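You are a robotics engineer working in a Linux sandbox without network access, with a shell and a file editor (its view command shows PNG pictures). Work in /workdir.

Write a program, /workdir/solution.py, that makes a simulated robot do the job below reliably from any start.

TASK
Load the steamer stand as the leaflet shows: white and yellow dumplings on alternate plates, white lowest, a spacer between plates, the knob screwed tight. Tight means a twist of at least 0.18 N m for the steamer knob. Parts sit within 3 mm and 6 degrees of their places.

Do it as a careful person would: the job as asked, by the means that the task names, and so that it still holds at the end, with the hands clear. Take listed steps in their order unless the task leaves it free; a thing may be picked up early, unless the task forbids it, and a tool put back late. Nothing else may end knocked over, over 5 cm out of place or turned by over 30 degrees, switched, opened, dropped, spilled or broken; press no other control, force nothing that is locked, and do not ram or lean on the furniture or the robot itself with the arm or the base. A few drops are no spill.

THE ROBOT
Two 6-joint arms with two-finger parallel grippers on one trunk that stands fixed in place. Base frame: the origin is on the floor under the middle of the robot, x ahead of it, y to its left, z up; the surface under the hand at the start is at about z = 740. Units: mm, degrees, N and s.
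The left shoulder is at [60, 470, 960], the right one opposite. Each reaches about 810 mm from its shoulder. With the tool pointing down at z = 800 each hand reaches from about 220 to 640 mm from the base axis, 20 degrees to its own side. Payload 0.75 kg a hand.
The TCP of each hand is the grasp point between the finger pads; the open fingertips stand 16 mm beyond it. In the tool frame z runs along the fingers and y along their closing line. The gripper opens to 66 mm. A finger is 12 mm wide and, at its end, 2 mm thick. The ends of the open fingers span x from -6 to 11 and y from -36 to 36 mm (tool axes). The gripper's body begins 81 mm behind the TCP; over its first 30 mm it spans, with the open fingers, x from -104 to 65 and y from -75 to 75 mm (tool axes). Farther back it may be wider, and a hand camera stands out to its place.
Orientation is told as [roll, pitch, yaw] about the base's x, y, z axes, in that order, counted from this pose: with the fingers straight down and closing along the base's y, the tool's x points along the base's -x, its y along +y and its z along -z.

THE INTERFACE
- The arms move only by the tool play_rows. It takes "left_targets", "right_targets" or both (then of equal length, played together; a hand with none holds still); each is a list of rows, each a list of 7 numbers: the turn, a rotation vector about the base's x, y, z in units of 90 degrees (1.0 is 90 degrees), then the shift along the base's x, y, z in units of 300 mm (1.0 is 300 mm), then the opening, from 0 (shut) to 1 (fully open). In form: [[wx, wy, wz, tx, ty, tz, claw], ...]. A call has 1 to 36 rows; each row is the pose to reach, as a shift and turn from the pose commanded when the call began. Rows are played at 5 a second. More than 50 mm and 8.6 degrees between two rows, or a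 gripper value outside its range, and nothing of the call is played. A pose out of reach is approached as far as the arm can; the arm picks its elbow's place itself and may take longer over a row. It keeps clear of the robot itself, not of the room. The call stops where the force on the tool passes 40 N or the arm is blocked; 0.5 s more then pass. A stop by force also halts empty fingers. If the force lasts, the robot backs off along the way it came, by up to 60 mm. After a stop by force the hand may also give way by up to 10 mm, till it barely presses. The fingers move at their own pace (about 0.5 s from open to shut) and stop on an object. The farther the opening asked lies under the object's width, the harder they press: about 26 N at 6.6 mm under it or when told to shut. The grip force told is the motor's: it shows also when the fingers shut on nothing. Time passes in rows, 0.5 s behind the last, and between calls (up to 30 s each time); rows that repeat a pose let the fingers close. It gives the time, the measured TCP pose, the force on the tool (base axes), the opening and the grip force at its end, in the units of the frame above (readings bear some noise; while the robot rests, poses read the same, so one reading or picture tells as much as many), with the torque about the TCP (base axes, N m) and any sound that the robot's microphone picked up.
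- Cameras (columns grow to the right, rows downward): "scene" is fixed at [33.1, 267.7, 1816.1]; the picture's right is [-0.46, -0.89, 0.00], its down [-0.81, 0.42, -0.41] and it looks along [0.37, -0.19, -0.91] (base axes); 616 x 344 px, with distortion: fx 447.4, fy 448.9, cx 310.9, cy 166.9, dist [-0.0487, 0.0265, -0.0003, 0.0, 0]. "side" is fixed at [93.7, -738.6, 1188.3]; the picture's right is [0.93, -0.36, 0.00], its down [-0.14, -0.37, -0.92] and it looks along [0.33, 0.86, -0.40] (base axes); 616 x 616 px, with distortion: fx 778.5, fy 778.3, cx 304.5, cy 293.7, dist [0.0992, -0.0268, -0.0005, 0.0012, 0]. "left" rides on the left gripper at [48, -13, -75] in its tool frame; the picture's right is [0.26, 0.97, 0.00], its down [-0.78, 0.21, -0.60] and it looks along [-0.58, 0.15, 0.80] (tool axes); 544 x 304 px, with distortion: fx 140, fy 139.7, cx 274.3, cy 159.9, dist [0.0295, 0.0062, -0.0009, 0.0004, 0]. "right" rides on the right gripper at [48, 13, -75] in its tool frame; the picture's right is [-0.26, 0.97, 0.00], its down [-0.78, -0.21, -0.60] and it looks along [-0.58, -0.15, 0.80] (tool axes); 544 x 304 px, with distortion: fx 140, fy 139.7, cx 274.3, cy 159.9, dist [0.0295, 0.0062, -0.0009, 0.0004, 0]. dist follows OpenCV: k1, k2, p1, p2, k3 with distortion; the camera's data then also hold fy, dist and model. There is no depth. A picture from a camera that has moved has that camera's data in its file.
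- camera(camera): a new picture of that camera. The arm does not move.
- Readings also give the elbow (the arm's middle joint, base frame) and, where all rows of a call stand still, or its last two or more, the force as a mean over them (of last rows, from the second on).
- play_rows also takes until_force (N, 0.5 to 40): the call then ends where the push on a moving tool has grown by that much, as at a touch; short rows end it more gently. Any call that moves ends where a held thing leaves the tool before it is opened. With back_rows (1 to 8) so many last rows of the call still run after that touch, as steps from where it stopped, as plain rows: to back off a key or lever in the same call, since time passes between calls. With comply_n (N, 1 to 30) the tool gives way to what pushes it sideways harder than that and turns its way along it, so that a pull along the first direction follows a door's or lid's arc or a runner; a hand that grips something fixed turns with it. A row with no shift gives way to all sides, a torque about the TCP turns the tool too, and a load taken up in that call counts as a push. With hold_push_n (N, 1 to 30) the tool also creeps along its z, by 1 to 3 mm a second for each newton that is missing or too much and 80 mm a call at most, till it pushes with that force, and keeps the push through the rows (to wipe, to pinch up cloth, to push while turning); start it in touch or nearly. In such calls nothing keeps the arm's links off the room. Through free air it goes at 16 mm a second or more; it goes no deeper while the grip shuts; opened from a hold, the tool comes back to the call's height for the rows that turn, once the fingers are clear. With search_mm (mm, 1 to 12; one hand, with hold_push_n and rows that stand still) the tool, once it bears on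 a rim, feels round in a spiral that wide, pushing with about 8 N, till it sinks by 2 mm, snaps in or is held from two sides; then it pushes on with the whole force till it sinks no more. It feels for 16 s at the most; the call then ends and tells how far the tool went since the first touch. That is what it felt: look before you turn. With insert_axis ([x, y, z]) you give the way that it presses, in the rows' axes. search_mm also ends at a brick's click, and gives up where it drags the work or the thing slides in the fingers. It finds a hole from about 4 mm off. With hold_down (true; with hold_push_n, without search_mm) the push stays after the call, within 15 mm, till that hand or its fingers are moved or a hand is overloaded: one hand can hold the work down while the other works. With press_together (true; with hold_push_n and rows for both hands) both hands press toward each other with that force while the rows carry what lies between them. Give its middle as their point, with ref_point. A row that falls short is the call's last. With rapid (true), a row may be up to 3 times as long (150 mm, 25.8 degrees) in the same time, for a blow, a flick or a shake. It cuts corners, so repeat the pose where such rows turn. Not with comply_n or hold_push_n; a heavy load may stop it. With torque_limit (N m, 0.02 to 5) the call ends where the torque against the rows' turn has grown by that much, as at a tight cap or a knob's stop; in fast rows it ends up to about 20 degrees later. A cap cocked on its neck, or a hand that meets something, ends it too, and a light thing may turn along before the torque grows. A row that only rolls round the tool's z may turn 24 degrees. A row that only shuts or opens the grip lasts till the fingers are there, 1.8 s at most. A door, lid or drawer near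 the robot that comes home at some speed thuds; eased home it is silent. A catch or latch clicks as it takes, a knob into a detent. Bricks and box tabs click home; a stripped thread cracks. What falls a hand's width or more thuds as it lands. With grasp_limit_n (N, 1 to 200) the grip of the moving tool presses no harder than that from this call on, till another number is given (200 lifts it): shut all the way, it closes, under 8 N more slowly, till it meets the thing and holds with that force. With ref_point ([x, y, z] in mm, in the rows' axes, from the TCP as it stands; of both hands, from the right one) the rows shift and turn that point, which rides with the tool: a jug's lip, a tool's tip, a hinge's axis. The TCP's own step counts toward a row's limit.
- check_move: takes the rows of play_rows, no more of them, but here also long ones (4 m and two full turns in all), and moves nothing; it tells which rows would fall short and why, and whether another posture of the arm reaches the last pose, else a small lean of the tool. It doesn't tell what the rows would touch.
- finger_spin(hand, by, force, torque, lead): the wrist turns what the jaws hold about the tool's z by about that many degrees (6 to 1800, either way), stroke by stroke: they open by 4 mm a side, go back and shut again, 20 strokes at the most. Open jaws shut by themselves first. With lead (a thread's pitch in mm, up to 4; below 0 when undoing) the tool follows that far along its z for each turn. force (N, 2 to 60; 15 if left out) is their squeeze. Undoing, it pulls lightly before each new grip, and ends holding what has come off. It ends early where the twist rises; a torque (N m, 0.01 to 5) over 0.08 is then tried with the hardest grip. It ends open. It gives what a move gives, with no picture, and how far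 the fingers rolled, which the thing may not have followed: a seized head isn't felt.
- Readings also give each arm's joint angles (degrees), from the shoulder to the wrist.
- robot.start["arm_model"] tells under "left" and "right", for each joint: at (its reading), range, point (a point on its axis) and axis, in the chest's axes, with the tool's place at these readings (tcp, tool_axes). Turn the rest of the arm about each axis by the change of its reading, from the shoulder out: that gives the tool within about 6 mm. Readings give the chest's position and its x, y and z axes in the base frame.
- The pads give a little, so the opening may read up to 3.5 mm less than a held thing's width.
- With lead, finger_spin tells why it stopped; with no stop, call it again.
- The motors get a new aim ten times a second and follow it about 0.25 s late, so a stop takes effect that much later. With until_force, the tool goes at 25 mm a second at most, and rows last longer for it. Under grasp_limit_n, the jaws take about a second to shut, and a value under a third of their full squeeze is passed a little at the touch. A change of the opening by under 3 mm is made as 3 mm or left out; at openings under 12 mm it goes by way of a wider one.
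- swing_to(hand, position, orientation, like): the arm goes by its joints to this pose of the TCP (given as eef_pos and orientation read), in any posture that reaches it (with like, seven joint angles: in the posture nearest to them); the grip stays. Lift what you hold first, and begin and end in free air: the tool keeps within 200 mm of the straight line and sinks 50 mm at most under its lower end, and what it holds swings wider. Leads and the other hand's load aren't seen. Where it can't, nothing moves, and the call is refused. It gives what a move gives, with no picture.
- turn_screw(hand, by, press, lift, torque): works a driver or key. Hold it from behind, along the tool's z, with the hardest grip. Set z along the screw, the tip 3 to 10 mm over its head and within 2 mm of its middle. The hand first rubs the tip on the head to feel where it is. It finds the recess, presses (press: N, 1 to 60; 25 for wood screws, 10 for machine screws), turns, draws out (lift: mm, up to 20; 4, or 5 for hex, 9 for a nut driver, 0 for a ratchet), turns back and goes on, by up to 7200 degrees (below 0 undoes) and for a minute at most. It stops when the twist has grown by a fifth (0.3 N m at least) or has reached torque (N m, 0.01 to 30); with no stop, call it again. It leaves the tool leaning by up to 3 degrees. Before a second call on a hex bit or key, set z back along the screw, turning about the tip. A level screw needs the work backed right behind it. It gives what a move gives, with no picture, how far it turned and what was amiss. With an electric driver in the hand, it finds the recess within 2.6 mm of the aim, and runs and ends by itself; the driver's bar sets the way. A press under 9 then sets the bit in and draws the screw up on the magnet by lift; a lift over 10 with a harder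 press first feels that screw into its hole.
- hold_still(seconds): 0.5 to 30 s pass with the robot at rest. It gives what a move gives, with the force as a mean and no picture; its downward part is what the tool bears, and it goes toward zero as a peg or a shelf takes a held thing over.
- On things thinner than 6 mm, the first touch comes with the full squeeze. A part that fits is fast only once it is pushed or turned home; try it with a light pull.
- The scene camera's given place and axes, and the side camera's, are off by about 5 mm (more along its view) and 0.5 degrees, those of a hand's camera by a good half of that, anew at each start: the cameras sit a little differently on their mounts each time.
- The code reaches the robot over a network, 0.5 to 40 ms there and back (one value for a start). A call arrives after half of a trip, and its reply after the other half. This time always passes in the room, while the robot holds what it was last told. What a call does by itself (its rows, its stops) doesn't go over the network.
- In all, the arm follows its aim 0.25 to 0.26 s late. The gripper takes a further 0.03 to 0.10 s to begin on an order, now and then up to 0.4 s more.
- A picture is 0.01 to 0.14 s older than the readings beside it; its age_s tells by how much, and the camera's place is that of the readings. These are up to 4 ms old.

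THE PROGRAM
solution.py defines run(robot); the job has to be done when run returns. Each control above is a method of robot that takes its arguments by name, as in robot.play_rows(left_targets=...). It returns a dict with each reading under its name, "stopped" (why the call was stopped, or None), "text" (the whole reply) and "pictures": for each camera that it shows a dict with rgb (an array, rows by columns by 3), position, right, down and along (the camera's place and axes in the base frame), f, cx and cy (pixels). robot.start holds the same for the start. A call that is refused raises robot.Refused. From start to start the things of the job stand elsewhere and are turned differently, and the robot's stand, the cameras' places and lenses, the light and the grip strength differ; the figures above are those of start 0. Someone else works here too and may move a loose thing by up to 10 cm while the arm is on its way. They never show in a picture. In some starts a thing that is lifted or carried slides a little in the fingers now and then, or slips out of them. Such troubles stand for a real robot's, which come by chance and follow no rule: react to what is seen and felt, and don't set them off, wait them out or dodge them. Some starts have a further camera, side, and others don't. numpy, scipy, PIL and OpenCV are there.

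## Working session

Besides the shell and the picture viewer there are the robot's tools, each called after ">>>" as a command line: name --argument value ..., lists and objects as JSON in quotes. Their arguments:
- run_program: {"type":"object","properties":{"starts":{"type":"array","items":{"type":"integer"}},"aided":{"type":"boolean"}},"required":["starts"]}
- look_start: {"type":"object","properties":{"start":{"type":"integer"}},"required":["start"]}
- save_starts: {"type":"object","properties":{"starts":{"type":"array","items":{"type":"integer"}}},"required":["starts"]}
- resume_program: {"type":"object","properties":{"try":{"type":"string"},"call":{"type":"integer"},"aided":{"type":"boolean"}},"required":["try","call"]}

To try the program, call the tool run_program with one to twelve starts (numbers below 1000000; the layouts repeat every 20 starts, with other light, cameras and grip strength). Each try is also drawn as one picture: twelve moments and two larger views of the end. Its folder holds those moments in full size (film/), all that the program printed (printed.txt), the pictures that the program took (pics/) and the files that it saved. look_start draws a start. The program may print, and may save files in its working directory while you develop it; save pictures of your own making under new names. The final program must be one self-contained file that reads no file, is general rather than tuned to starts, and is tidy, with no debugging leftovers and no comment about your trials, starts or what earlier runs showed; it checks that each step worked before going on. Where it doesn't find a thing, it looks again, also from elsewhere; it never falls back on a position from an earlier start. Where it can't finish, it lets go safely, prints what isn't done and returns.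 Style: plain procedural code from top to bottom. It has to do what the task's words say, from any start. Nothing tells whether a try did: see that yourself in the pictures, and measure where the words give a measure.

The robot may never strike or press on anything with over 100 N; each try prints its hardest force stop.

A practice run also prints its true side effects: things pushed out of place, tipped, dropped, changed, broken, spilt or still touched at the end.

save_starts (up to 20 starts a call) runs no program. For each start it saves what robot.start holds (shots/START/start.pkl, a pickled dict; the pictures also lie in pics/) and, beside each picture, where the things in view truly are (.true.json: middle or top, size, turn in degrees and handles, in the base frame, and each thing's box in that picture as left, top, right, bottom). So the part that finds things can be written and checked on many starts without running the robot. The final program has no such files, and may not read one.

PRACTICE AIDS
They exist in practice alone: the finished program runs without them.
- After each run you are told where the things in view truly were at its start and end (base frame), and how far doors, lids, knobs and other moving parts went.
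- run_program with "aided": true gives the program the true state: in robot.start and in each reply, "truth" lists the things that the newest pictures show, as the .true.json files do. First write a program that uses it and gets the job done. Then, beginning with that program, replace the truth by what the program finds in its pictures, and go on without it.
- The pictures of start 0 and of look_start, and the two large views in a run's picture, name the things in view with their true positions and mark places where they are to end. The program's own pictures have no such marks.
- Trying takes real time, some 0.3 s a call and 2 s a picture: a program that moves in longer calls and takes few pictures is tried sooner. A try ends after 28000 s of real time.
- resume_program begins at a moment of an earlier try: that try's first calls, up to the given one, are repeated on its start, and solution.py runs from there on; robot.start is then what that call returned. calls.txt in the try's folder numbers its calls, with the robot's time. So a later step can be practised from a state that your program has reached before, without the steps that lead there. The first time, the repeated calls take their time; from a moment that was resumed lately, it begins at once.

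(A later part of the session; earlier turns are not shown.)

```bash
cd /workdir && ls src dev && wc -l src/*.py && cat mk.sh && cat dev/wrap.py && cat dev/drop.py
```

```text
dev:
a1.pkl
a1.py
a2.pkl
a2.py
a3.py
a4.py
a5.py
a6.py
a7.py
b1.py
b2.py
b3.py
base.py
c1.py
c2.py
c3.py
c4.py
c5.py
c6.py
c7.py
cal0.py
cen1.pkl
cen10.pkl
cen11.pkl
cen17.pkl
cen2.pkl
cen4.pkl
cen6.pkl
cen9.pkl
d1.py
d2.py
d3.py
d4.py
d5.py
d6.py
d7.py
drop.py
e1.py
e10.py
e2.py
e3.py
e4.py
e5.py
e6.py
e6lib.py
e7.py
e8.py
e9.py
err0.pkl
err1.pkl
err10.pkl
err11.pkl
err17.pkl
err2.pkl
err4.pkl
err6.pkl
err9.pkl
f1.py
g1.py
g2.py
g3.py
g4.py
g5.py
g6.py
lg.py
lib0.py
off.py
ok_left.npy
ok_right.npy
pv.py
res.py
rot.py
sim.py
slips.py
state0.pkl
state1.pkl
state10.pkl
state11.pkl
state12.pkl
state13.pkl
state14.pkl
state15.pkl
state16.pkl
state17.pkl
state18.pkl
state19.pkl
state2.pkl
state3.pkl
state4.pkl
state5.pkl
state6.pkl
state7.pkl
state8.pkl
state9.pkl
states.py
sub.py
vis0.py
wrap.py

src:
p0_head.py
p1_geom.py
p2_vision.py
p3_find.py
p4_motion.py
p5_plan.py
p6_survey.py
p7_skills.py
p8_job.py
   90 src/p0_head.py
  159 src/p1_geom.py
  221 src/p2_vision.py
  278 src/p3_find.py
  126 src/p4_motion.py
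  164 src/p5_plan.py
  162 src/p6_survey.py
  231 src/p7_skills.py
  294 src/p8_job.py
 1725 total
#!/bin/bash
cd /workdir; cat src/p*.py "$@" dev/wrap.py > solution.py; python -m pyflakes solution.py 2>/dev/null | head; python -c "import ast;ast.parse(open('solution.py').read())"


# ======== development wrapper ========
import copy, pickle, time, traceback
np.set_printoptions(suppress=True, precision=2, linewidth=200)
LOG = []
def small(p): return {'kind': p['kind'], 'pose': p['pose'].copy(), 'placed': p.get('placed')}
class Logged:
    def __init__(self, robot):
        self.robot = robot; self.start = robot.start; self.Refused = robot.Refused
        LOG.append(('start', {}, self.slim(robot.start), {}))
    def slim(self, r):
        return {k: v for k, v in r.items() if k not in ('scene', 'side', 'left', 'right')}
    def __getattr__(self, name):
        def call(**kw):
            r = getattr(self.robot, name)(**kw)
            st = {h: {k: (v.copy() if hasattr(v, 'copy') else v) for k, v in STATE[h].items() if k != 'mounts'} for h in HANDS}
            for h in HANDS: st[h]['holds'] = st[h]['holds'] and small(st[h]['holds'])
            if name == 'camera':
                st['parts'] = [small(p) for p in STATE['parts']]
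                [p.pop('sightings', 0) for p in STATE['parts']]; st['full'] = copy.deepcopy({k: v for k, v in STATE.items() if k not in ('robot', 'watch')})
            LOG.append((name, kw, self.slim(r), st))
            if r.get('stopped'): print('  [call %d %s stopped: %s]' % (len(LOG) - 1, name, r['stopped']))
            return r
        return call
_run = run
def run(robot):
    t = time.process_time()
    import io, sys, contextlib
    buf = io.StringIO()
    try:
        with contextlib.redirect_stdout(buf): _run(Logged(robot))
    except Exception: traceback.print_exc(limit=-4, file=sys.stdout); traceback.print_exc(file=buf)
    finally:
        open('trace.txt', 'w').write(buf.getvalue())
        print(*[l[:110] for l in buf.getvalue().splitlines() if l[:1].isupper()][-8:], sep='\n')
        pickle.dump(LOG, open('log.pkl', 'wb'))
        print('calls', len(LOG), 'pics', sum(l[0] == 'camera' for l in LOG), 'cpu %.0f' % (time.process_time() - t))
def true_of(part):
    T = next(l[2]['truth'] for l in LOG[::-1] if l[0] == 'camera')
    T = T['things'] if isinstance(T, dict) else T
    t = min(T, key=lambda t: length(np.array(t['centre']) - middle(part)))
    print("  TRUE", t['name'], t['centre'], 'tilt', t['tilt'], 'yaw', t['yaw'], 'mine', middle(part).round(), round(lean(part['pose'])), round(bearing(part['pose'][:3, 2])))
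_set_down = set_down
def set_down(hand, goals):
    part = STATE[hand]["holds"]
    _set_down(hand, goals)
    true_of(part)
def run(robot):
    begin(robot)
    attempt(withdraw, look_around)
    rng = np.random.default_rng(int(abs(robot.start['left_eef_pos'][0]) * 10))
    def drop(kind):
        part = min((p for p in known(kind) if inside(STATE["tray"], [middle(p)])[0] > 0), key=lambda p: apart(p["pose"], deck()["pose"]))
        for spot in free_spots(part)[::10]:
            goals = resting(kind, spot, (about(2, YAWS)[:, None] @ about(1, rng.choice([70, 80, 90])) @ about(2, YAWS[::3])).reshape(-1, 3, 3))
            if plan(part, grasps(part, ANY_TILTS), goals, HOVER)[0]: break
        hand = take(part, goals, HOVER, ANY_TILTS)
        carry(hand, goals, rng.choice([45, 70]))
        set_opening(hand, 50)
        STATE[hand]["holds"] = None
        forget(part)
        print("Dropped", kind, len(LOG))
    for kind in ("white", "yellow", "white", "yellow", "white"):
        attempt(lambda: drop(kind))
        if not attempt(withdraw, look_around): break
        part = STATE["parts"][-1]
        true_of(part)
        if not attempt(lambda: stand_up(part)): attempt(withdraw, look_around)
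```

```bash
cd /workdir && cat src/p0*.py src/p1*.py src/p2*.py
```

```text
"""Load the dumpling steamer as its leaflet shows.

The arms first calibrate themselves on the plates. Every part is then found in
a hand camera, taken, measured in the fingers, put in its place and looked at
again. Lengths are in mm, angles in degrees, poses are 4 x 4 matrices in the
base frame, and the pose of a part is that of the middle of its foot.
"""
import cv2
import numpy as np
from scipy.ndimage import map_coordinates, maximum_filter
from scipy.spatial.transform import Rotation

# The robot.
HANDS = ("left", "right")
SIDE = {"left": 1, "right": -1}
OTHER = {"left": "right", "right": "left"}
UPPER_ARM, FOREARM, WRIST_TO_TCP = 305.9, 300.0, 199.7
FULL_OPENING = 66.0
JOINT_LOW = np.array([-120, -70, 26, -165, 14, -170])
JOINT_HIGH = np.array([120, 64, 166, 165, 120, 170])
PARKED = np.array([12, -5, 105, 0, 80, -75])
SAG = np.array([0, 0.184, 0.077, 0.19, 0.3, 0])  # degrees for each N m
DEAD_BAND = np.array([0.1, 0.5, 0.37, 0.12, 0.18, 0.09])
BAND_GROWTH = np.array([0, 0.081, 0, 0, 0, 0])
PLATFORM_EDGE, WIDE = 177.0, 1e5
# The platform, the trunk and the arms' bases as upright cylinders: x, y, radius and top.
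BODY = np.array([(-WIDE, 0, WIDE + PLATFORM_EDGE, 835), (0, 0, 130, 2000), (60, 470, 110, 1010), (60, -470, 110, 1010)])
UPRIGHT_REACH, LEANING_REACH = 540.0, 690.0  # from the shoulder, at the height of the rod's top
FIRST_REACH = 520.0  # how far ahead the hands go before the parts are found
# How far joint angles, camera mount and arm base may be off their readings.
ERROR_SPREAD = np.array([0.7, 0.7, 0.7, 4, 3, 4, 2, 2, 4, 0.4, 0.4, 0.4, 2, 2, 1, 0.3, 0.3, 0.3])
CAMERA_SIGHT = np.array([-0.5, 0.0, 0.866])
# The left gripper's rail, its carriages, the hand camera, a second camera's housing and the motor.
GRIPPER_BOXES = [((-20, -75, -103), (20, 75, -77)), ((20, -30, -103), (30, 30, -77)),
                 ((42, -25, -93), (65, -3, -71)), ((-106, -21, -150), (-30, 21, -104)),
                 ((-37, -32, -220), (30, 32, -103))]
# Sections of a finger: z, its span in x, its span in y beyond the half opening.
FINGER = [(16, (-4, 8.5), (0.5, 3)), (-12, (-14, 15), (1, 12)), (-38, (-23, 22), (2, 22)),
          (-47, (-27, 28), (2, 25)), (-58, (-27, 27), (3, 26)), (-76, (-17, 16), (3, 26))]

# The parts. A profile lists (radius, height) from the foot to the top.
TABLE = 740.0
TRAY_FLOOR, TRAY_MARGIN = 3.6, 40.0
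PLATE_FLAT, PLATE_TOP, PLATE_RADIUS = 14.0, 29.0, 75.5
WELL_OFFSET, WELL_RADIUS, WELL_FLOOR = 43.0, 26.6, 3.4
ROD_TOP = 173.0
FIRST_SEAT, PITCH, KNOB_SEAT = 9.3, 42.0, 170.0
FILLINGS = ("white", "yellow", "white", "yellow")
STAGGER = 60.0
TIGHT = 0.18  # N m
DUMPLING = [(10, 0), (14.5, 4), (16.6, 10), (16.4, 16), (12.5, 22), (5, 27), (2.5, 29), (1, 31)]
PROFILE = {
    "stand": [(66, 0), (66, 7.3), (10, 7.3), (10, 15), (4, 15), (4, 165), (3.2, 165), (3.2, ROD_TOP)],
    "spacer": [(9, 0), (9, 20)],
    "knob": [(9, 0), (9, 11), (13.5, 21), (13.5, 32.5), (12.5, 34)],
    "white": DUMPLING,
    "yellow": DUMPLING,
}
# Further round edges: radius (below 0 for a bore), height, and whether they face up or down.
RIMS = {"spacer": [(-4.8, 20, 1), (-4.8, 0, -1)], "white": [(10, 0, -1)], "yellow": [(10, 0, -1)]}
TUMBLED = (42, 70, 95, 125, 150, 180)
RESTING_LEANS = {"spacer": (90,), "knob": (90, 180), "white": TUMBLED, "yellow": TUMBLED}
COUNT = {"plate": 4, "stand": 1, "yellow": 6, "knob": 1, "spacer": 3, "white": 6}
NAME = {**dict(zip(COUNT, COUNT)), "white": "white dumpling", "yellow": "yellow dumpling"}
MIDDLE = {"plate": PLATE_FLAT, "stand": 6, "yellow": 13, "white": 13, "spacer": 10, "knob": 26}
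RADIUS = {"plate": PLATE_RADIUS, "stand": 66, "yellow": 17, "white": 17, "spacer": 9, "knob": 13.5}
FLAT = ("plate", "stand")
SOFT = ("white", "yellow")
GOLDEN = ("spacer", "yellow")
WEIGHT = {"plate": 1.5}
GRIP_WIDTH = {"plate": 18, "stand": 8, "yellow": 33, "white": 33, "spacer": 18, "knob": 27}
GAPE = {"plate": 32, "stand": 32, "yellow": 43, "white": 43, "spacer": 32, "knob": 42}
TIP_HEIGHT = {"plate": 16.5, "stand": 65, "yellow": 8.5, "white": 8.5, "spacer": 4, "knob": 14}
SQUEEZE = {"yellow": 3.5, "white": 3.5}
TILTS = np.array([0, 10, 20, 30, 37, 42, 47])
ANY_TILTS = np.r_[-50:0:10, TILTS]
YAWS = np.arange(0, 360, 10)
ATTEMPTS = 4
HOVER = 45.0
STAND_ROOM = {"spacer": 112.0, "knob": 128.0}
KNOB_GRIP, KNOB_PRESS, STROKE_END = 195.0, 9.0, 155.0
# Views over a hand's half of the table: x, y, turn of the hand and its tilt.
SWEEP = [(400, 60, 20, 30), (380, 200, 70, 30), (380, 380, 120, 15), (380, 200, 180, 0),
         (350, 30, 230, 15), (400, 100, 290, 30), (430, 350, 340, 30)]
UP = np.array([0.0, 0.0, 1.0])

# What is known at the moment: the robot, its arms, the calibration, the parts.
STATE = {}


# ---------------------------------------------------------------- geometry

def require(condition, complaint):
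    if not condition:
        raise RuntimeError(complaint)


def turn(vector):
    return Rotation.from_rotvec(np.array(vector, float), degrees=True).as_matrix()


def turn_vector(matrix):
    return Rotation.from_matrix(matrix).as_rotvec(degrees=True)


def about(axis, angle):
    """Rotation matrices about the x (0), y (1) or z (2) axis."""
    angle = np.radians(angle)
    i, j = (axis + 1) % 3, (axis + 2) % 3
    matrix = np.zeros(np.shape(angle) + (3, 3))
    matrix[..., axis, axis] = 1
    matrix[..., i, i] = matrix[..., j, j] = np.cos(angle)
    matrix[..., j, i] = np.sin(angle)
    matrix[..., i, j] = -np.sin(angle)
    return matrix


def frame(position, rotation=np.eye(3)):
    position = np.asarray(position, float)
    pose = np.zeros(np.broadcast_shapes(position.shape[:-1], rotation.shape[:-2]) + (4, 4))
    pose[..., :3, :3] = rotation
    pose[..., :3, 3] = position
    pose[..., 3, 3] = 1
    return pose


def apply(pose, points):
    return np.asarray(points, float) @ pose[:3, :3].T + pose[:3, 3]


def shifted(pose, shift):
    return frame(pose[..., :3, 3] + shift, pose[..., :3, :3])


def nudged(pose, change):
    """The pose shifted by change[:3] and turned about its origin by change[3:6]."""
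    return frame(pose[:3, 3] + change[:3], turn(change[3:6]) @ pose[:3, :3])


def length(vectors):
    return np.linalg.norm(vectors, axis=-1)


def unit(vectors):
    return vectors / (length(vectors)[..., None] + 1e-12)


def bearing(vector):
    return np.degrees(np.arctan2(vector[..., 1], vector[..., 0]))


def toward(angle):
    return about(2, angle)[..., 0]


def wrapped(angle, period=360):
    return (angle + period / 2) % period - period / 2


def lean(pose):
    return np.degrees(np.arccos(np.clip(pose[2, 2], -1, 1)))


def apart(pose, other):
    """Level distance between two poses."""
    return length(pose[..., :2, 3] - other[..., :2, 3])


def grid(reach, step):
    """A square of level shifts, as rows by columns by 3."""
    ticks = np.arange(-(reach // step), reach // step + 1) * step
    return np.stack(np.meshgrid(ticks, ticks, [0.0], indexing="ij"), -1)[:, :, 0]


# -------------------------------------------------------------- kinematics

def shoulder(hand):
    return np.array([60.0, 470.0 * SIDE[hand], 960.0])


def from_shoulder(hand, spots):
    """Level distance from a shoulder."""
    return length(spots[..., :2] - shoulder(hand)[:2])


def elbow(hand, joints):
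    upper_arm = about(2, -SIDE[hand] * joints[..., 0]) @ about(1, joints[..., 1] - 78.75)
    return shoulder(hand) + UPPER_ARM * upper_arm[..., 0]


def forward(hand, joints):
    """The tool pose that the robot reads at these joint angles."""
    side = SIDE[hand]
    forearm = about(2, -side * joints[..., 0]) @ about(1, joints[..., 1] + joints[..., 2] - 90)
    tool = (forearm @ about(0, -side * joints[..., 3]) @ about(1, joints[..., 4])
            @ about(0, -side * joints[..., 5]) @ about(1, 90))
    wrist = elbow(hand, joints) + FOREARM * forearm[..., 0]
    return frame(wrist + WRIST_TO_TCP * tool[..., 2], tool)


def inverse(hand, pose):
    """Joint angles for a read tool pose; out of reach, the elbow comes out straight."""
    wrist = pose[..., :3, 3] - WRIST_TO_TCP * pose[..., :3, 2] - shoulder(hand)
    span = length(wrist)
    rise = np.degrees(np.arcsin(wrist[..., 2] / span))
    excess = UPPER_ARM ** 2 - FOREARM ** 2
    upper = rise + np.degrees(np.arccos(np.clip((span + excess / span) / 2 / UPPER_ARM, -1, 1)))
    lower = rise - np.degrees(np.arccos(np.clip((span - excess / span) / 2 / FOREARM, -1, 1)))
    rest = about(1, lower) @ about(2, -bearing(wrist)) @ pose[..., :3, :3] @ about(1, -90)
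    twist = np.degrees(np.arctan2(rest[..., 1, 0], -rest[..., 2, 0]))
    bend = np.degrees(np.arccos(np.clip(rest[..., 0, 0], -1, 1)))
    roll = np.degrees(np.arctan2(rest[..., 0, 1], rest[..., 0, 2]))
    side = SIDE[hand]
    return np.stack([-side * bearing(wrist), 78.75 - upper, 11.25 + upper - lower,
                     -side * twist, bend, -side * roll], -1)


def base_error(hand, errors):
    return nudged(frame(shoulder(hand)), errors[12:18]) @ frame(-shoulder(hand))


def tool_pose(hand, joints=None):
    """Where the tool truly is, at these joint readings or at the present ones."""
    errors = STATE[hand]["errors"]
    joints = STATE[hand]["joints"] if joints is None else joints
    return base_error(hand, errors) @ forward(hand, joints + errors[:6])


def joints_for(hand, pose):
    """The joint readings at which the tool truly has this pose."""
    errors = STATE[hand]["errors"]
    return inverse(hand, np.linalg.inv(base_error(hand, errors)) @ pose) - errors[:6]


def joint_margin(joints):
    return np.minimum(joints - JOINT_LOW, JOINT_HIGH - joints).min(-1)


def attitude(heading, tilt):
    """Tool axes with the camera's side facing heading and the fingers leaning that way."""
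    return about(2, heading) @ about(1, -np.asarray(tilt)) @ about(0, 180)


def camera_pose(view, errors):
    """Where a hand's camera truly was. The errors are those of joints, mount and arm base."""
    mount = view["mount"] @ nudged(np.eye(4), errors[6:12])
    return base_error(view["hand"], errors) @ forward(view["hand"], view["joints"] + errors[:6]) @ mount


# ---------------------------------------------------------------- pictures

def look(hand):
    """A new picture from a hand, with its camera's data and the channels that parts are found in."""
    arm = STATE[hand]
    picture = STATE["robot"].camera(camera=hand)["pictures"][hand]
    axes = np.array([picture["right"], picture["down"], picture["along"]], float).T
    read = frame(picture["position"], turn(turn_vector(axes)))
    arm["mounts"].append(np.linalg.inv(forward(hand, arm["joints"])) @ read)
    mount = np.median(arm["mounts"][:9], axis=0)
    mount[:3, :3] = turn(turn_vector(mount[:3, :3]))
    rgb = np.asarray(picture["rgb"], np.float32)
    view = {"hand": hand, "mount": mount, "joints": inverse(hand, read @ np.linalg.inv(mount)),
            "focal": np.array([picture["f"], picture.get("fy", picture["f"])], float),
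            "centre": np.array([picture["cx"], picture["cy"]], float) - 0.5,
            "distortion": np.array(picture.get("dist", np.zeros(5)), float),
            "free": np.pad(np.ones(np.subtract(rgb.shape[:2], 4), np.float32), 2)}
    view["pose"] = camera_pose(view, arm["errors"])
    hide_fingers(view)
    brightness = rgb.mean(2)
    plain = rgb[(brightness > 50) & (rgb.max(2) < 240) & (np.ptp(rgb, axis=2) < 0.35 * brightness)]
    if len(plain) > 100:
        rgb = rgb / np.median(plain / plain.mean(1, keepdims=True), axis=0)
    view["grey"] = cv2.GaussianBlur(brightness, (0, 0), 0.6)
    gold = np.minimum(rgb[..., 0], 2.5 * rgb[..., 1] - rgb[..., 0]) - rgb[..., 2]
    view["gold"] = cv2.GaussianBlur(gold, (0, 0), 0.6)
    view["gain"] = 8 / np.sqrt(cv2.GaussianBlur(brightness, (0, 0), 2.0) + 5)
    return view


def project(view, points):
    local = (np.asarray(points, float) - view["pose"][:3, 3]) @ view["pose"][:3, :3]
    x, y = np.moveaxis(local[..., :2] / np.maximum(local[..., 2:], 1.0), -1, 0)
    k1, k2, p1, p2, k3 = view["distortion"]
    r2 = np.minimum(x * x + y * y, 6.0)
    gain = 1 + r2 * (k1 + r2 * (k2 + r2 * k3)) + np.clip(2 * (p1 * y + p2 * x), -0.1, 0.1)
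    return np.stack([x * gain + p2 * r2, y * gain + p1 * r2], -1) * view["focal"] + view["centre"]


def sample(image, pixels):
    return map_coordinates(image, [pixels[..., 1], pixels[..., 0]], order=1)


def hide(view, points):
    """Leave the outline of these points out of all searches in this view."""
    pixels = np.clip(project(view, points), -3000, 3000).round().astype(np.int32)
    hull = cv2.convexHull(pixels)
    cv2.fillConvexPoly(view["free"], hull, 0)
    cv2.polylines(view["free"], [hull], True, 0, 2)


def finger_corners(opening):
    """The corners of the fingers in the tool frame: finger by section by corner."""
    return np.array([[[(x, side * (opening / 2 + y), z) for x in xs for y in ys] for z, xs, ys in FINGER]
                     for side in (-1, 1)])


def hide_fingers(view):
    hand = view["hand"]
    for finger in apply(tool_pose(hand, view["joints"]), finger_corners(STATE[hand]["width"])):
        for lower, upper in zip(finger, finger[1:]):
            hide(view, np.vstack([lower, upper]))


# ------------------------------------------------------ outlines of the parts

def ring(centre, radius, count):
    """Points of a level circle: rows of place, tangent and outward direction."""
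    out = toward(np.arange(count) * 360 / count)
    return np.stack([np.add(centre, radius * out), np.cross(UP, out), out], 1)


def well_centres():
    return WELL_OFFSET * toward(np.array([0, 120, 240]))


def steam_holes():
    return np.array([radius * toward(middle + aside) + PLATE_FLAT * UP for middle in (60, 180, 300)
                     for radius, aside in ((48, 0), (61, -8), (61, 8))])


def silhouette(profile, eye):
    """The visible outline of a turned solid, seen from eye in the solid's own frame."""
    corners = np.array([(0, profile[0][1]), *profile, (0, profile[-1][1])], float)
    normals = unit(np.diff(corners, axis=0)[:, ::-1] * [1, -1])
    pieces = []
    for i in range(1, len(corners) - 1):
        radius, height = corners[i]
        points = ring(height * UP, radius, int(np.clip(4 * radius, 20, 72)))
        sight = eye - points[:, 0]
        sight = np.stack([(sight * points[:, 2]).sum(1), sight[:, 2]], 1)
        pieces.append(points[(sight @ normals[i - 1] > 0) != (sight @ normals[i] > 0)])
        if normals[i, 0] < 0.05:
            continue
        cosine = (radius + (height - eye[2]) * normals[i, 1] / normals[i, 0]) / (length(eye[:2]) + 1e-6)
        if abs(cosine) < 1:
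            for sign in (-1, 1):
                out = toward(bearing(eye) + sign * np.degrees(np.arccos(cosine)))
                start, end = [r * out + h * UP for r, h in corners[i:i + 2]]
                count = int(round(length(np.cross(end - start, unit(eye - start))) / 1.5))
                line = [[start + (end - start) * (k + 0.5) / count, unit(end - start), out]
                        for k in range(count)]
                pieces.append(np.reshape(line, (-1, 3, 3)))
    points = np.concatenate(pieces)
    steps = np.arange(1.5, 30, 1.5)[:, None, None]
    ray = points[:, 0] + steps * unit(eye - points[:, 0])
    inside = np.interp(ray[..., 2], corners[1:-1, 1], corners[1:-1, 0], 0, 0) - length(ray[..., :2])
    return points[inside.max(0) < 0.15]


def outline(kind, pose, view):
    """Points on the edges that a part shows: places, pixels and outward normals in the picture."""
    if kind == "plate":
        points = np.concatenate([ring((PLATE_FLAT - 0.8) * UP, PLATE_RADIUS, 36)]
                                + [ring(c + PLATE_FLAT * UP, WELL_RADIUS, 30) for c in well_centres()])
    else:
        eye = apply(np.linalg.inv(pose), view["pose"][:3, 3])
        rims = [ring(height * UP, radius, 36) for radius, height, facing in RIMS.get(kind, [])
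                if facing * unit(eye - height * UP)[2] > (0.4 if radius < 0 else 0.7)]
        points = np.concatenate([silhouette(PROFILE[kind], eye)] + rims)
    places = apply(pose, points[:, 0])
    pixels = project(view, places)
    along = project(view, places + 0.1 * points[:, 1] @ pose[:3, :3].T) - pixels
    out = project(view, places + 0.1 * points[:, 2] @ pose[:3, :3].T) - pixels
    normals = unit(along[:, ::-1] * [1, -1])
    return places, pixels, normals * np.where((normals * out).sum(1) < 0, -1, 1)[:, None]


def edge_strength(view, kind, pixels, normals):
    """How sharply the picture changes across these points, in the way that this kind would."""
    inner, outer = pixels - 0.7 * normals, pixels + 0.7 * normals
    channels = ["grey", "gold"] if kind == "white" else ["gold" if kind in GOLDEN else "grey"]
    steps = [sample(view[channel], inner) - sample(view[channel], outer) for channel in channels]
    if kind == "white":
        return np.hypot(steps[0], 4 * np.maximum(steps[1], 0))
    return steps[0] if kind in GOLDEN else -steps[0] if kind == "knob" else abs(steps[0])


def match(view, kind, pose, shifts, most=70):
    """From 0 to 1, how well the picture shows the part's outline at each of these shifts."""
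    places, _, normals = outline(kind, pose, view)
    keep = np.unique(np.linspace(0, len(places) - 1, most).astype(int))
    pixels = project(view, places[keep] + shifts[..., None, :])
    across = np.maximum(edge_strength(view, kind, pixels, normals[keep]), 0)
    along = edge_strength(view, kind, pixels, normals[keep, ::-1] * [1, -1])
    free = sample(view["free"], pixels)
    noise = (2.5 if kind in FLAT else 5.0) / (sample(view["gain"], pixels) + 0.01)
    votes = free * (across ** 2 - along ** 2) / (across ** 2 + along ** 2 + noise ** 2)
    return votes.sum(-1) / np.maximum(free.sum(-1), 0.55 * len(keep))


def pixel_slopes(view, places, origin):
    """How the pixels of these points move as their part shifts and turns: n by 2 by 6."""
    moves = np.concatenate([np.broadcast_to(np.eye(3)[:, None], (3,) + places.shape),
                            np.radians(np.cross(np.eye(3)[:, None], places - origin))])
    return np.moveaxis(project(view, places + 0.01 * moves) - project(view, places), 0, -1) / 0.01


def edge_offsets(view, kind, pose, reach):
    """Equations from the edges found within reach of the outline, and how many were sought."""
    places, pixels, normals = outline(kind, pose, view)
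    steps = np.arange(-reach, reach + 0.01, 0.1)
    probes = pixels[:, None] + steps[:, None] * normals[:, None]
    strength = edge_strength(view, kind, probes, normals[:, None])
    strength *= sample(view["gain"], pixels)[:, None]
    strength = cv2.GaussianBlur(strength, (13, 1), 3, borderType=cv2.BORDER_REPLICATE)
    peaks = np.zeros_like(strength)
    middle = strength[:, 1:-1]
    peaks[:, 1:-1] = middle * (middle >= strength[:, :-2]) * (middle >= strength[:, 2:])
    peaks *= (sample(view["free"], probes) > 0.99) * (1 - 0.6 * (steps / reach) ** 2)
    sought = sample(view["free"], pixels) > 0.99
    found = sought & (peaks.max(1) > 2.5)
    slopes = np.einsum("ni,nij->nj", normals, pixel_slopes(view, places, pose[:3, 3]))
    weights = np.minimum(peaks.max(1) / 10, 1)
    rows = np.c_[slopes, np.ones(len(places)), steps[peaks.argmax(1)], weights]
    return rows[found], sought.sum()


def hole_offsets(view, pose, reach):
    """Equations from a plate's steam holes."""
    if "spots" not in view:
        view["spots"] = (cv2.GaussianBlur(view["grey"], (0, 0), 2.0) - view["grey"]) * view["gain"]
    places = apply(pose, steam_holes())
    shifts = grid(reach + 0.5, 0.25)[..., :2].reshape(-1, 2)
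    rows = []
    for pixel, slopes in zip(project(view, places), pixel_slopes(view, places, pose[:3, 3])):
        depth = sample(view["spots"], pixel + shifts)
        if depth.max() < 3 or sample(view["free"], pixel + shifts).min() < 0.99:
            continue
        core = np.maximum(depth - 0.6 * depth.max(), 0)
        core *= length(shifts - shifts[depth.argmax()]) < 2
        rows.append(np.c_[slopes, np.zeros(2), core @ shifts / core.sum(), np.full(2, 6.0)])
    return np.reshape(rows, (-1, 9))


def fit(views, kind, guess, spread, reaches=(3, 2, 1.5, 1.5)):
    """Fit a part's outline to the views; spread tells how far the guess may be off (6 values).

    Gives the pose, the share of the outline that was met, the number of points
    sought and the information matrix of the pose.
    """
    prior = np.diag(1 / (np.append(spread, 0.3) + 1e-4) ** 2)
    change = np.zeros(7)
    for reach in reaches:
        pose = nudged(guess, change)
        found = [edge_offsets(view, kind, pose, reach) for view in views]
        edges = np.concatenate([rows for rows, _ in found])
        holes = [hole_offsets(view, pose, reach) for view in views if kind == "plate"]
        rows = np.concatenate([edges] + holes)
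        slopes, offsets = rows[:, :7], rows[:, 7] + rows[:, :6] @ change[:6]
        for scale in (reach, reach / 2, reach / 3, reach / 4):
            weights = 2 * rows[:, 8] / (1 + ((offsets - slopes @ change) / scale) ** 2)
            information = slopes.T @ (slopes * weights[:, None])
            change = np.linalg.solve(information + prior, slopes.T @ (weights * offsets))
    sought = sum(count for _, count in found)
    met = (abs(offsets - slopes @ change)[:len(edges)] < 0.7).sum()
    swell = np.outer(information[6, :6], information[6, :6]) / (information + prior)[6, 6]
    return {"kind": kind, "pose": nudged(guess, change), "share": met / max(sought, 12),
            "sought": sought, "information": information[:6, :6] - swell}
```

```bash
cd /workdir && cat src/p3*.py src/p4*.py
```

```text
# ----------------------------------------------------------- finding parts

def middle(part):
    return apply(part["pose"], MIDDLE[part["kind"]] * UP)


def round_filter(image, step, inner, outer, turns=0):
    """The mean of a top view over a ring; with turns, weighted by the direction round it."""
    shifts = grid(outer + step, step)
    kernel = np.clip(np.minimum(length(shifts) - inner, outer - length(shifts)) / step + 0.5, 0, 1)
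    kernel = kernel / kernel.sum() * np.exp(1j * turns * np.radians(bearing(shifts)))
    return sum(cv2.filter2D(half(image).astype(np.float32), -1, half(kernel).astype(np.float32))
               for half in ((np.real, np.imag) if turns else (np.real,)))


def likely_spots(view, kind, centre, reach, count):
    """The places round centre, at its height, that look most like this kind from above."""
    step = 2.0
    places = centre + grid(reach + RADIUS[kind] + 20, step)
    pixels = project(view, places)
    free = sample(view["free"], pixels) * (unit(view["pose"][:3, 3] - places)[..., 2] > 0.5)
    top = sample(view["gold" if kind in GOLDEN else "grey"], pixels)
    score, yaws = np.zeros((2,) + top.shape)
    if kind in GOLDEN or kind == "knob":
        hue = -np.log(top + 10) / 2 if kind == "knob" else top / (sample(view["grey"], pixels) + 40)
        inner, outer = [round_filter(hue * free, step, *band) / (round_filter(free, step, *band) + 1e-3)
                        for band in ((-2, 0.85 * RADIUS[kind]), (RADIUS[kind] + 7, RADIUS[kind] + 15))]
        score += (inner - outer) * (round_filter(free, step, -2, RADIUS[kind] + 10) > 0.6)
    if kind not in GOLDEN:
        along_x, along_y = np.gradient(cv2.GaussianBlur(top, (0, 0), 0.6))
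        slope = (along_x + 1j * along_y) * sample(view["gain"], pixels)
        edges = cv2.erode(free, np.ones((3, 3))) * slope ** 2 / (abs(slope) ** 2 + 2)
        score += round_filter(edges, step, RADIUS[kind] - 2, RADIUS[kind] + 3, 2)
    if kind == "plate":
        wells = round_filter(edges, step, WELL_RADIUS - 2, WELL_RADIUS + 2, 2)
        turned = [sum(np.roll(wells, tuple(-np.round(c[:2] / step).astype(int)), (0, 1))
                      for c in well_centres() @ about(2, yaw).T) for yaw in range(0, 120, 4)]
        score, yaws = (score + np.max(turned, 0)) / 4, 4.0 * np.argmax(turned, 0)
    peaks = (score == maximum_filter(score, int(RADIUS[kind]) | 1)) & (score > 0.13)
    peaks &= abs(places - centre).max(-1) <= reach
    order = np.argsort(-score[peaks])[:count]
    return list(zip(places[peaks][order], yaws[peaks][order]))


def resting(kind, spot, axes):
    """The poses with these axes in which a part rests on a level spot."""
    radii, heights = np.transpose(PROFILE.get(kind, [(0, 0)]))
    axis = axes[..., 2]
    lowest = (heights * axis[..., 2:] - radii * length(axis[..., :2])[..., None]).min(-1, keepdims=True)
    return frame(spot - heights[-1] / 2 * axis * [1, 1, 0] - lowest * UP, axes)


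def footing(part):
    """The spot on which a part rests."""
    return part["pose"][:3, 3] - resting(part["kind"], np.zeros(3), part["pose"][:3, :3])[:3, 3]


def ways_to_rest(kind, yaw=0.0):
    """The axes of a part that stands upright, and of one that has fallen over in any way."""
    fallen = [about(2, heading) @ about(1, angle) for angle in RESTING_LEANS.get(kind, ())
              for heading in range(0, 1 if angle == 180 else 180 if kind == "spacer" else 360, 20 + 10 * (kind in SOFT))]
    return np.array([about(2, yaw)] + fallen)


def right_colour(view, part):
    patch = project(view, middle(part) + grid(6, 3))
    grey = sample(view["grey"], patch).mean()
    golden = sample(view["gold"], patch).mean() > 0.17 * (grey + 40)
    dark = grey < 0.55 * np.median(view["grey"][::4, ::4][view["free"][::4, ::4] > 0])
    return golden == (part["kind"] in GOLDEN) and not (dark and part["kind"] == "white")


def best_fit(views, kind, poses, reach, askew=False):
    """Search round each of these poses and fit the first and the best ones; gives a fit with its score.

    A part that lies askew on other things may be at any height and lean.
    """
    pixel = length(views[0]["pose"][:3, 3] - poses[0][:3, 3]) / views[0]["focal"][0]
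    shifts = grid(reach, np.clip(pixel, 1.0, 1.5)).reshape(-1, 3)
    scores = np.array([sum(match(view, kind, pose, shifts) for view in views) for pose in poses])
    fits = []
    for k in {0, *np.argsort(-scores.max(1))[:3]}:
        fallen = lean(poses[k]) > 20
        turns = [12 * askew, 12 * askew, 8 * (kind == "plate" or fallen)]
        found = fit(views, kind, shifted(poses[k], shifts[scores[k].argmax()]),
                    [4, 4, 4 if askew else 0.3, *turns], (2, 1.5, 1.5))
        found["score"] = np.mean([match(view, kind, found["pose"], np.zeros(3), 200) for view in views])
        fits.append((found["score"] + 0.3 * found["share"] - 0.08 * fallen, k, found))
    return max(fits)[2]


def detect(view, kind, floor=TABLE):
    """Parts of one kind that rest at about this height below the camera."""
    floor = max(floor, TABLE + TRAY_FLOOR * (kind in SOFT))
    centre = np.r_[view["pose"][:2, 3], floor + MIDDLE[kind]]
    parts = []
    for place, yaw in likely_spots(view, kind, centre, 350, max(COUNT[kind] + 2, 5)):
        axes = ways_to_rest(kind, yaw)[:1 if kind in SOFT else None]
        found = best_fit([view], kind, resting(kind, place - MIDDLE[kind] * UP, axes), 8)
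        if found["score"] > 0.35 and right_colour(view, found) and PLATFORM_EDGE < place[0]:
            parts.append(dict(found, sight=middle(found) - view["pose"][:3, 3]))
    return parts


def masked(view, parts):
    view = dict(view, free=view["free"].copy())
    for part in parts:
        points = apply(part["pose"], part_points(part))
        if part["kind"] == "stand":
            hide(view, points[length(part_points(part)[:, :2]) < 6])
            points = points[part_points(part)[:, 2] < 16]
        hide(view, points)
    return view


def uncovered(view, part):
    """The view without what stands in front of this part."""
    eye, spot = view["pose"][:3, 3], middle(part)
    in_front = []
    for other in STATE["parts"]:
        if part["kind"] in FLAT:
            nearer = middle(other)[2] > spot[2] + 1
        elif other["kind"] in FLAT:
            nearer = other["pose"][2, 3] > spot[2] - 5
        else:
            nearer = length(middle(other) - eye) < length(spot - eye)
        if nearer and other is not part:
            in_front.append(other)
    return masked(view, in_front)


def shown(view, part):
    """The share of a part's outline that the view can show."""
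    steep = unit(view["pose"][:3, 3] - middle(part))[2] > 0.4
    return steep * sample(view["free"], outline(part["kind"], part["pose"], view)[1]).mean()


def best_views(views, part, most=3):
    """The nearest and steepest views that show a part."""
    sights = np.array([view["pose"][:3, 3] for view in views]) - middle(part)
    chosen = []
    for view in [views[k] for k in np.argsort(-unit(sights)[:, 2] ** 2 / length(sights))]:
        if len(chosen) < most and shown(view, part) > 0.6 and shown(uncovered(view, part), part) > 0.5:
            chosen.append(uncovered(view, part))
    return chosen


def known(*kinds):
    return [part for part in STATE["parts"] if part["kind"] in kinds]


def loose(*kinds):
    return [part for part in known(*kinds) if not part["placed"]]


def forget(part):
    STATE["parts"] = [other for other in STATE["parts"] if other is not part]


def placed(*kinds):
    return sorted((part for part in known(*kinds) if part["placed"]), key=lambda part: part["pose"][2, 3])


def deck():
    """The topmost plate on the stand, or the stand while it is bare."""
    return (known("stand") + placed("plate"))[-1]


def on_deck():
    """The parts that rest on the top of the stand."""
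    top = deck()
    return [part for part in STATE["parts"] if part is not top and -3 < middle(part)[2] - middle(top)[2] < 35
            and length((middle(part) - middle(top))[:2]) < RADIUS[top["kind"]]]


def shift_stand(pose, turning):
    """Take it that the stand's top now has this pose. All on the stand went along, and these parts turned too."""
    top = deck()
    before, after = [frame(p[:3, 3] * [1, 1, 0], about(2, bearing(p[:3, 0]))) for p in (top["pose"], pose)]
    for part in STATE["parts"]:
        if any(part is other for other in [top, *turning]):
            part["pose"] = after @ np.linalg.inv(before) @ part["pose"]
        elif part["placed"] or part["kind"] == "stand":
            part["pose"] = shifted(part["pose"], (after - before)[:3, 3])


def next_seat(kind, yaws):
    """Where the next part of this kind comes to rest on the rod."""
    level = FIRST_SEAT + PITCH * len(placed(kind))
    height = {"plate": level, "spacer": level + PLATE_TOP, "knob": KNOB_SEAT}[kind]
    return frame(np.r_[deck()["pose"][:2, 3], TABLE + height], about(2, yaws))


def well_seats(well):
    return frame(apply(deck()["pose"], well + WELL_FLOOR * UP), about(2, YAWS))


def in_well(part, well, tolerance):
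    return length((part["pose"] - well_seats(well)[0])[:3, 3]) < tolerance and lean(part["pose"]) < 20


def overlap(part, other):
    """Whether two parts would take up the same room."""
    small, large = sorted((part, other), key=lambda one: RADIUS[one["kind"]])
    if large["kind"] in FLAT and small["kind"] not in FLAT:
        sunk = middle(small)[2] < middle(large)[2] - 2.5
        return length((middle(small) - middle(large))[:2]) < (RADIUS[large["kind"]] - 8 if sunk else 15)
    return length(middle(part) - middle(other)) < 0.65 * (RADIUS[part["kind"]] + RADIUS[other["kind"]])


def find(views, kind, strayed=False):
    """Add missing parts of this kind, as far as two or more views agree on them.

    A part that has strayed is also sought on top of the others.
    """
    covers = [part for part in STATE["parts"] if not (strayed and part["kind"] in FLAT)]
    floors = [TABLE, TABLE + 14, deck()["pose"][2, 3] + 9] if strayed else [TABLE]
    candidates = [part for view in views for floor in floors for part in detect(masked(view, covers), kind, floor)]
    tried, fits = [], []
    for part in sorted(candidates, key=lambda part: -part["score"]):
        if any(length(middle(part) - middle(other)) < 5 for other in tried + fits):
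            continue
        tried.append(part)
        chosen = best_views(views, part, 4)
        if len(chosen) > 1:
            axes = ways_to_rest(kind, bearing(part["pose"][:3, 0]))[:1 if kind in SOFT and not strayed else None]
            spots = footing(part) + np.outer([0, -6, 6] if strayed else [0], part["sight"] / part["sight"][2])
            poses = [pose for spot in spots for pose in resting(kind, spot, axes)]
            fits.append(best_fit(chosen, kind, poses, 8, strayed))
    fits.sort(key=lambda part: -part["score"])
    print("  find", kind, ' '.join('(%d,%d,%d)%.2f%s'%(*middle(p),p['score'],('L%d' % lean(p['pose']))*int(lean(p['pose'])>3)) for p in fits[:missing(kind)+2]))  # DEBUG
    for part in fits:
        if missing(kind) and part["score"] > 0.45 and not any(overlap(part, other) for other in STATE["parts"]):
            if lean(part["pose"]) < 20:
                part["pose"] = frame(middle(part) - MIDDLE[kind] * UP, about(2, bearing(part["pose"][:3, 0])))
            STATE["parts"].append({"kind": kind, "pose": part["pose"], "placed": False})


def missing(kind):
    return COUNT[kind] - len(known(kind))


def locate(part, views):
    """Measure a resting part anew; all that is on the stand moves with its top plate."""
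    kind, before = part["kind"], part["pose"]
    yaws = [0, -5, 5, -10, 10, -15, 15, -20, 20] if kind == "plate" else [0]
    views = [uncovered(view, part) for view in views]
    found = best_fit(views, kind, before @ frame([0, 0, 0], about(2, yaws)), 8)
    if kind not in FLAT and (lean(before) > 20 or found["score"] < 0.7):
        found = best_fit(views, kind, [before, *resting(kind, footing(part), ways_to_rest(kind))], 9)
    print("  locate", len(LOG) - 1, views[0]["hand"], kind, found["pose"][:3, 3], (found["pose"] - before)[:2, 3], "yaw %.1f score %.2f share %.2f" % (bearing(found["pose"][:3, 0]), found["score"], found["share"]), ("lean %d" % lean(found["pose"])) * int(lean(found["pose"]) > 3))  # DEBUG
    if found["score"] + 0.3 * found["share"] < 0.53 or kind in SOFT and not right_colour(views[0], found):
        return False
    if part is deck():
        shift_stand(found["pose"], on_deck())
    part["pose"] = shifted(found["pose"], (footing(part) - footing(found)) * UP)
    return True


def confirm(part, views):
    """Make sure that a part is where it should be; if not, it has to be sought."""
    if not locate(part, views):
        if part is not deck():
            forget(part)
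        raise RuntimeError(f"the {NAME[part['kind']]} is not where it should be")


def watch_stand(before):
    """Make sure that the resting hand still sees the stand where it did in this earlier view."""
    top = deck()
    rim = project(before, ring(middle(top), RADIUS[top["kind"]], 16)[:, 0])
    left, up, width, height = cv2.boundingRect(np.clip(rim, 0, None).astype(np.int32))
    then, now = [view["grey"] - cv2.GaussianBlur(view["grey"], (0, 0), 2.0)
                 for view in (before, look(before["hand"]))]
    near = np.pad(now, 12)[up:up + height + 24, left:left + width + 24]
    likeness = cv2.matchTemplate(near, then[up:up + height, left:left + width], cv2.TM_CCOEFF_NORMED)
    print("  watch %d %.2f %.2f" % (len(LOG) - 1, likeness[11:14, 11:14].max(), likeness.max()))  # DEBUG
    require(likeness[11:14, 11:14].max() >= max(likeness.max(), 0.25), "the stand has been moved")


# ------------------------------------------------------------------ motion

def note(reply):
    for hand in HANDS:
        axes = Rotation.from_euler("xyz", reply[hand + "_orientation"], degrees=True).as_matrix()
        STATE[hand]["joints"] = inverse(hand, frame(reply[hand + "_eef_pos"], axes @ about(1, 180)))
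        STATE[hand]["width"] = reply[hand + "_grip_width"]
    return reply


def commanded(hand, joints, slack, load):
    """The pose to command for these joint angles: it leads them by the sag and the friction.

    Slack runs from -1 to 1 and tells for each joint which way it moved last.
    """
    load = np.asarray(load, float)
    forearm = about(1, joints[..., 1] + joints[..., 2] - 90) @ about(0, joints[..., 3])
    lever = (0.79 + 0.28 * load[..., None]) * (forearm @ about(1, joints[..., 4]))[..., 0]
    torques = np.zeros(joints.shape)
    torques[..., 3:5] = np.einsum("...i,...ij->...j", np.cross(UP, lever), forearm[..., :2])
    torques[..., 2] = lever[..., 0] + (3.87 + 0.42 * load) * forearm[..., 0, 0]
    torques[..., 1] = torques[..., 2] + (6.58 + 0.43 * load) * toward(joints[..., 1] - 78.75)[..., 0]
    return forward(hand, joints - SAG * torques + slack * (DEAD_BAND + BAND_GROWTH * abs(torques)))


def play(hand, path, **options):
    """Play a path of joint angles, one row each."""
    arm = STATE[hand]
    for first in range(0, len(path), 36):
        piece = np.vstack([arm["expected"], path[first:first + 36]])
        poses, slack = commands_along(hand, piece)
        rows = np.c_[turn_vector(poses[1:, :3, :3] @ poses[0, :3, :3].T) / 90,
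                     (poses[1:, :3, 3] - poses[0, :3, 3]) / 300,
                     np.full(len(piece) - 1, arm["opening"] / FULL_OPENING)]
        reply = note(STATE["robot"].play_rows(**{hand + "_targets": rows.tolist()}, **options))
        arm.update(expected=piece[-1], slack=slack, borne=arm["load"])
        if reply["stopped"]:
            arm.update(expected=arm["joints"], slack=np.zeros(6))
        part = arm["holds"]
        if part:
            part["pose"] = tool_pose(hand) @ arm["grip"]
            if arm["width"] < 0.55 * GRIP_WIDTH[part["kind"]]:
                arm.update(holds=None, load=0.0)
                forget(part)
                raise RuntimeError(f"the {NAME[part['kind']]} slipped out of the fingers")
        require(not reply["stopped"], reply["stopped"])
    return reply


def commands_along(hand, path):
    slack = [STATE[hand]["slack"]]
    for move in np.diff(path, axis=0):
        slack.append(np.clip(slack[-1] + move / 0.04, -1, 1))
    loads = np.linspace(STATE[hand]["borne"], STATE[hand]["load"], len(path))
    return commanded(hand, path, np.array(slack), loads), slack[-1]


def follow(hand, route, pace, free=True):
    """Ease along a route of joint angles; pace is the longest step of a row.

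    In free air, what the arm falls short by is made good in its next move.
    """
    arm = STATE[hand]
    for count in range(2, 300):
        steps = np.minimum(np.arange(count) + 0.5, 1.5)
        shares = np.cumsum(np.r_[0, np.minimum(steps, steps[::-1])])
        path = np.stack([np.interp(shares / shares[-1], np.linspace(0, 1, len(route)), joint)
                         for joint in np.transpose(route)], 1)
        poses = commands_along(hand, path)[0]
        turns = length(turn_vector(poses[1:, :3, :3] @ poses[:-1, :3, :3].transpose(0, 2, 1)))
        shifts = length(np.diff(poses[:, :3, 3], axis=0))
        strides = length(np.diff(forward(hand, path)[:, :3, 3], axis=0))
        if strides.max() < pace and shifts.max() < 49 and turns.max() < 8.4:
            break
    play(hand, np.vstack([path[1:], path[-1]]))
    if free:
        miss = length(tool_pose(hand)[:3, 3] - tool_pose(hand, arm["expected"])[:3, 3])
        arm["expected"] = arm["expected"] + np.clip(miss / 4, 0.4, 0.9) * (arm["joints"] - arm["expected"])


def glide(hand, pose, pace=18, free=True):
    """Move the tool straight to this pose. Gives by how much it stands off it."""
    start = tool_pose(hand, STATE[hand]["expected"])
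    shares = np.linspace(0, 1, 25)[1:, None]
    axes = turn(shares * turn_vector(pose[:3, :3] @ start[:3, :3].T)) @ start[:3, :3]
    route = joints_for(hand, frame(start[:3, 3] + shares * (pose[:3, 3] - start[:3, 3]), axes))
    route = np.unwrap(np.vstack([STATE[hand]["expected"], route]), period=360, axis=0)
    route[1:] = np.clip(route[1:], JOINT_LOW - 3, JOINT_HIGH + 3)
    follow(hand, route, pace, free)
    return tool_pose(hand)[:3, 3] - pose[:3, 3]


def descend(hand, pose, heights, tolerance=1.3):
    """Come down on a pose in stages, each of which corrects the one before."""
    for height in heights:
        for _ in range(4):
            miss = length(glide(hand, shifted(pose, height * UP)) * [1, 1, 0.6]) - 0.15 * (height - heights[-1])
            if miss < tolerance:
                break
        require(miss < 4, "the hand is held up on its way down")


def roll(hand, angle):
    """Turn the tool about its own axis, clockwise as it looks. Gives the twist against it."""
    for share in np.full(int(abs(angle) / 165) + 1, angle / (int(abs(angle) / 165) + 1)):
        steps = np.linspace(0, share, int(abs(share) / 22) + 3)[1:]
        reply = play(hand, STATE[hand]["expected"] - SIDE[hand] * np.outer(steps, np.eye(6)[5]))
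    return -forward(hand, STATE[hand]["joints"])[:3, 2] @ reply[hand + "_ft_torque"]


def set_opening(hand, opening, rows=2, **options):
    STATE[hand]["opening"] = float(np.clip(opening, 0, FULL_OPENING))
    play(hand, np.tile(STATE[hand]["expected"], (rows, 1)), **options)


def begin(robot):
    STATE.clear()
    STATE.update(robot=robot, parts=[], far=FIRST_REACH, searches=0, twists=[], screwed=0.0)
    for hand in HANDS:
        STATE[hand] = {"errors": np.zeros(18), "mounts": [], "slack": np.zeros(6), "holds": None,
                       "opening": FULL_OPENING, "load": 0.0, "borne": 0.0}
    note(robot.start)
    for hand in HANDS:
        STATE[hand]["expected"] = STATE[hand]["joints"]
```

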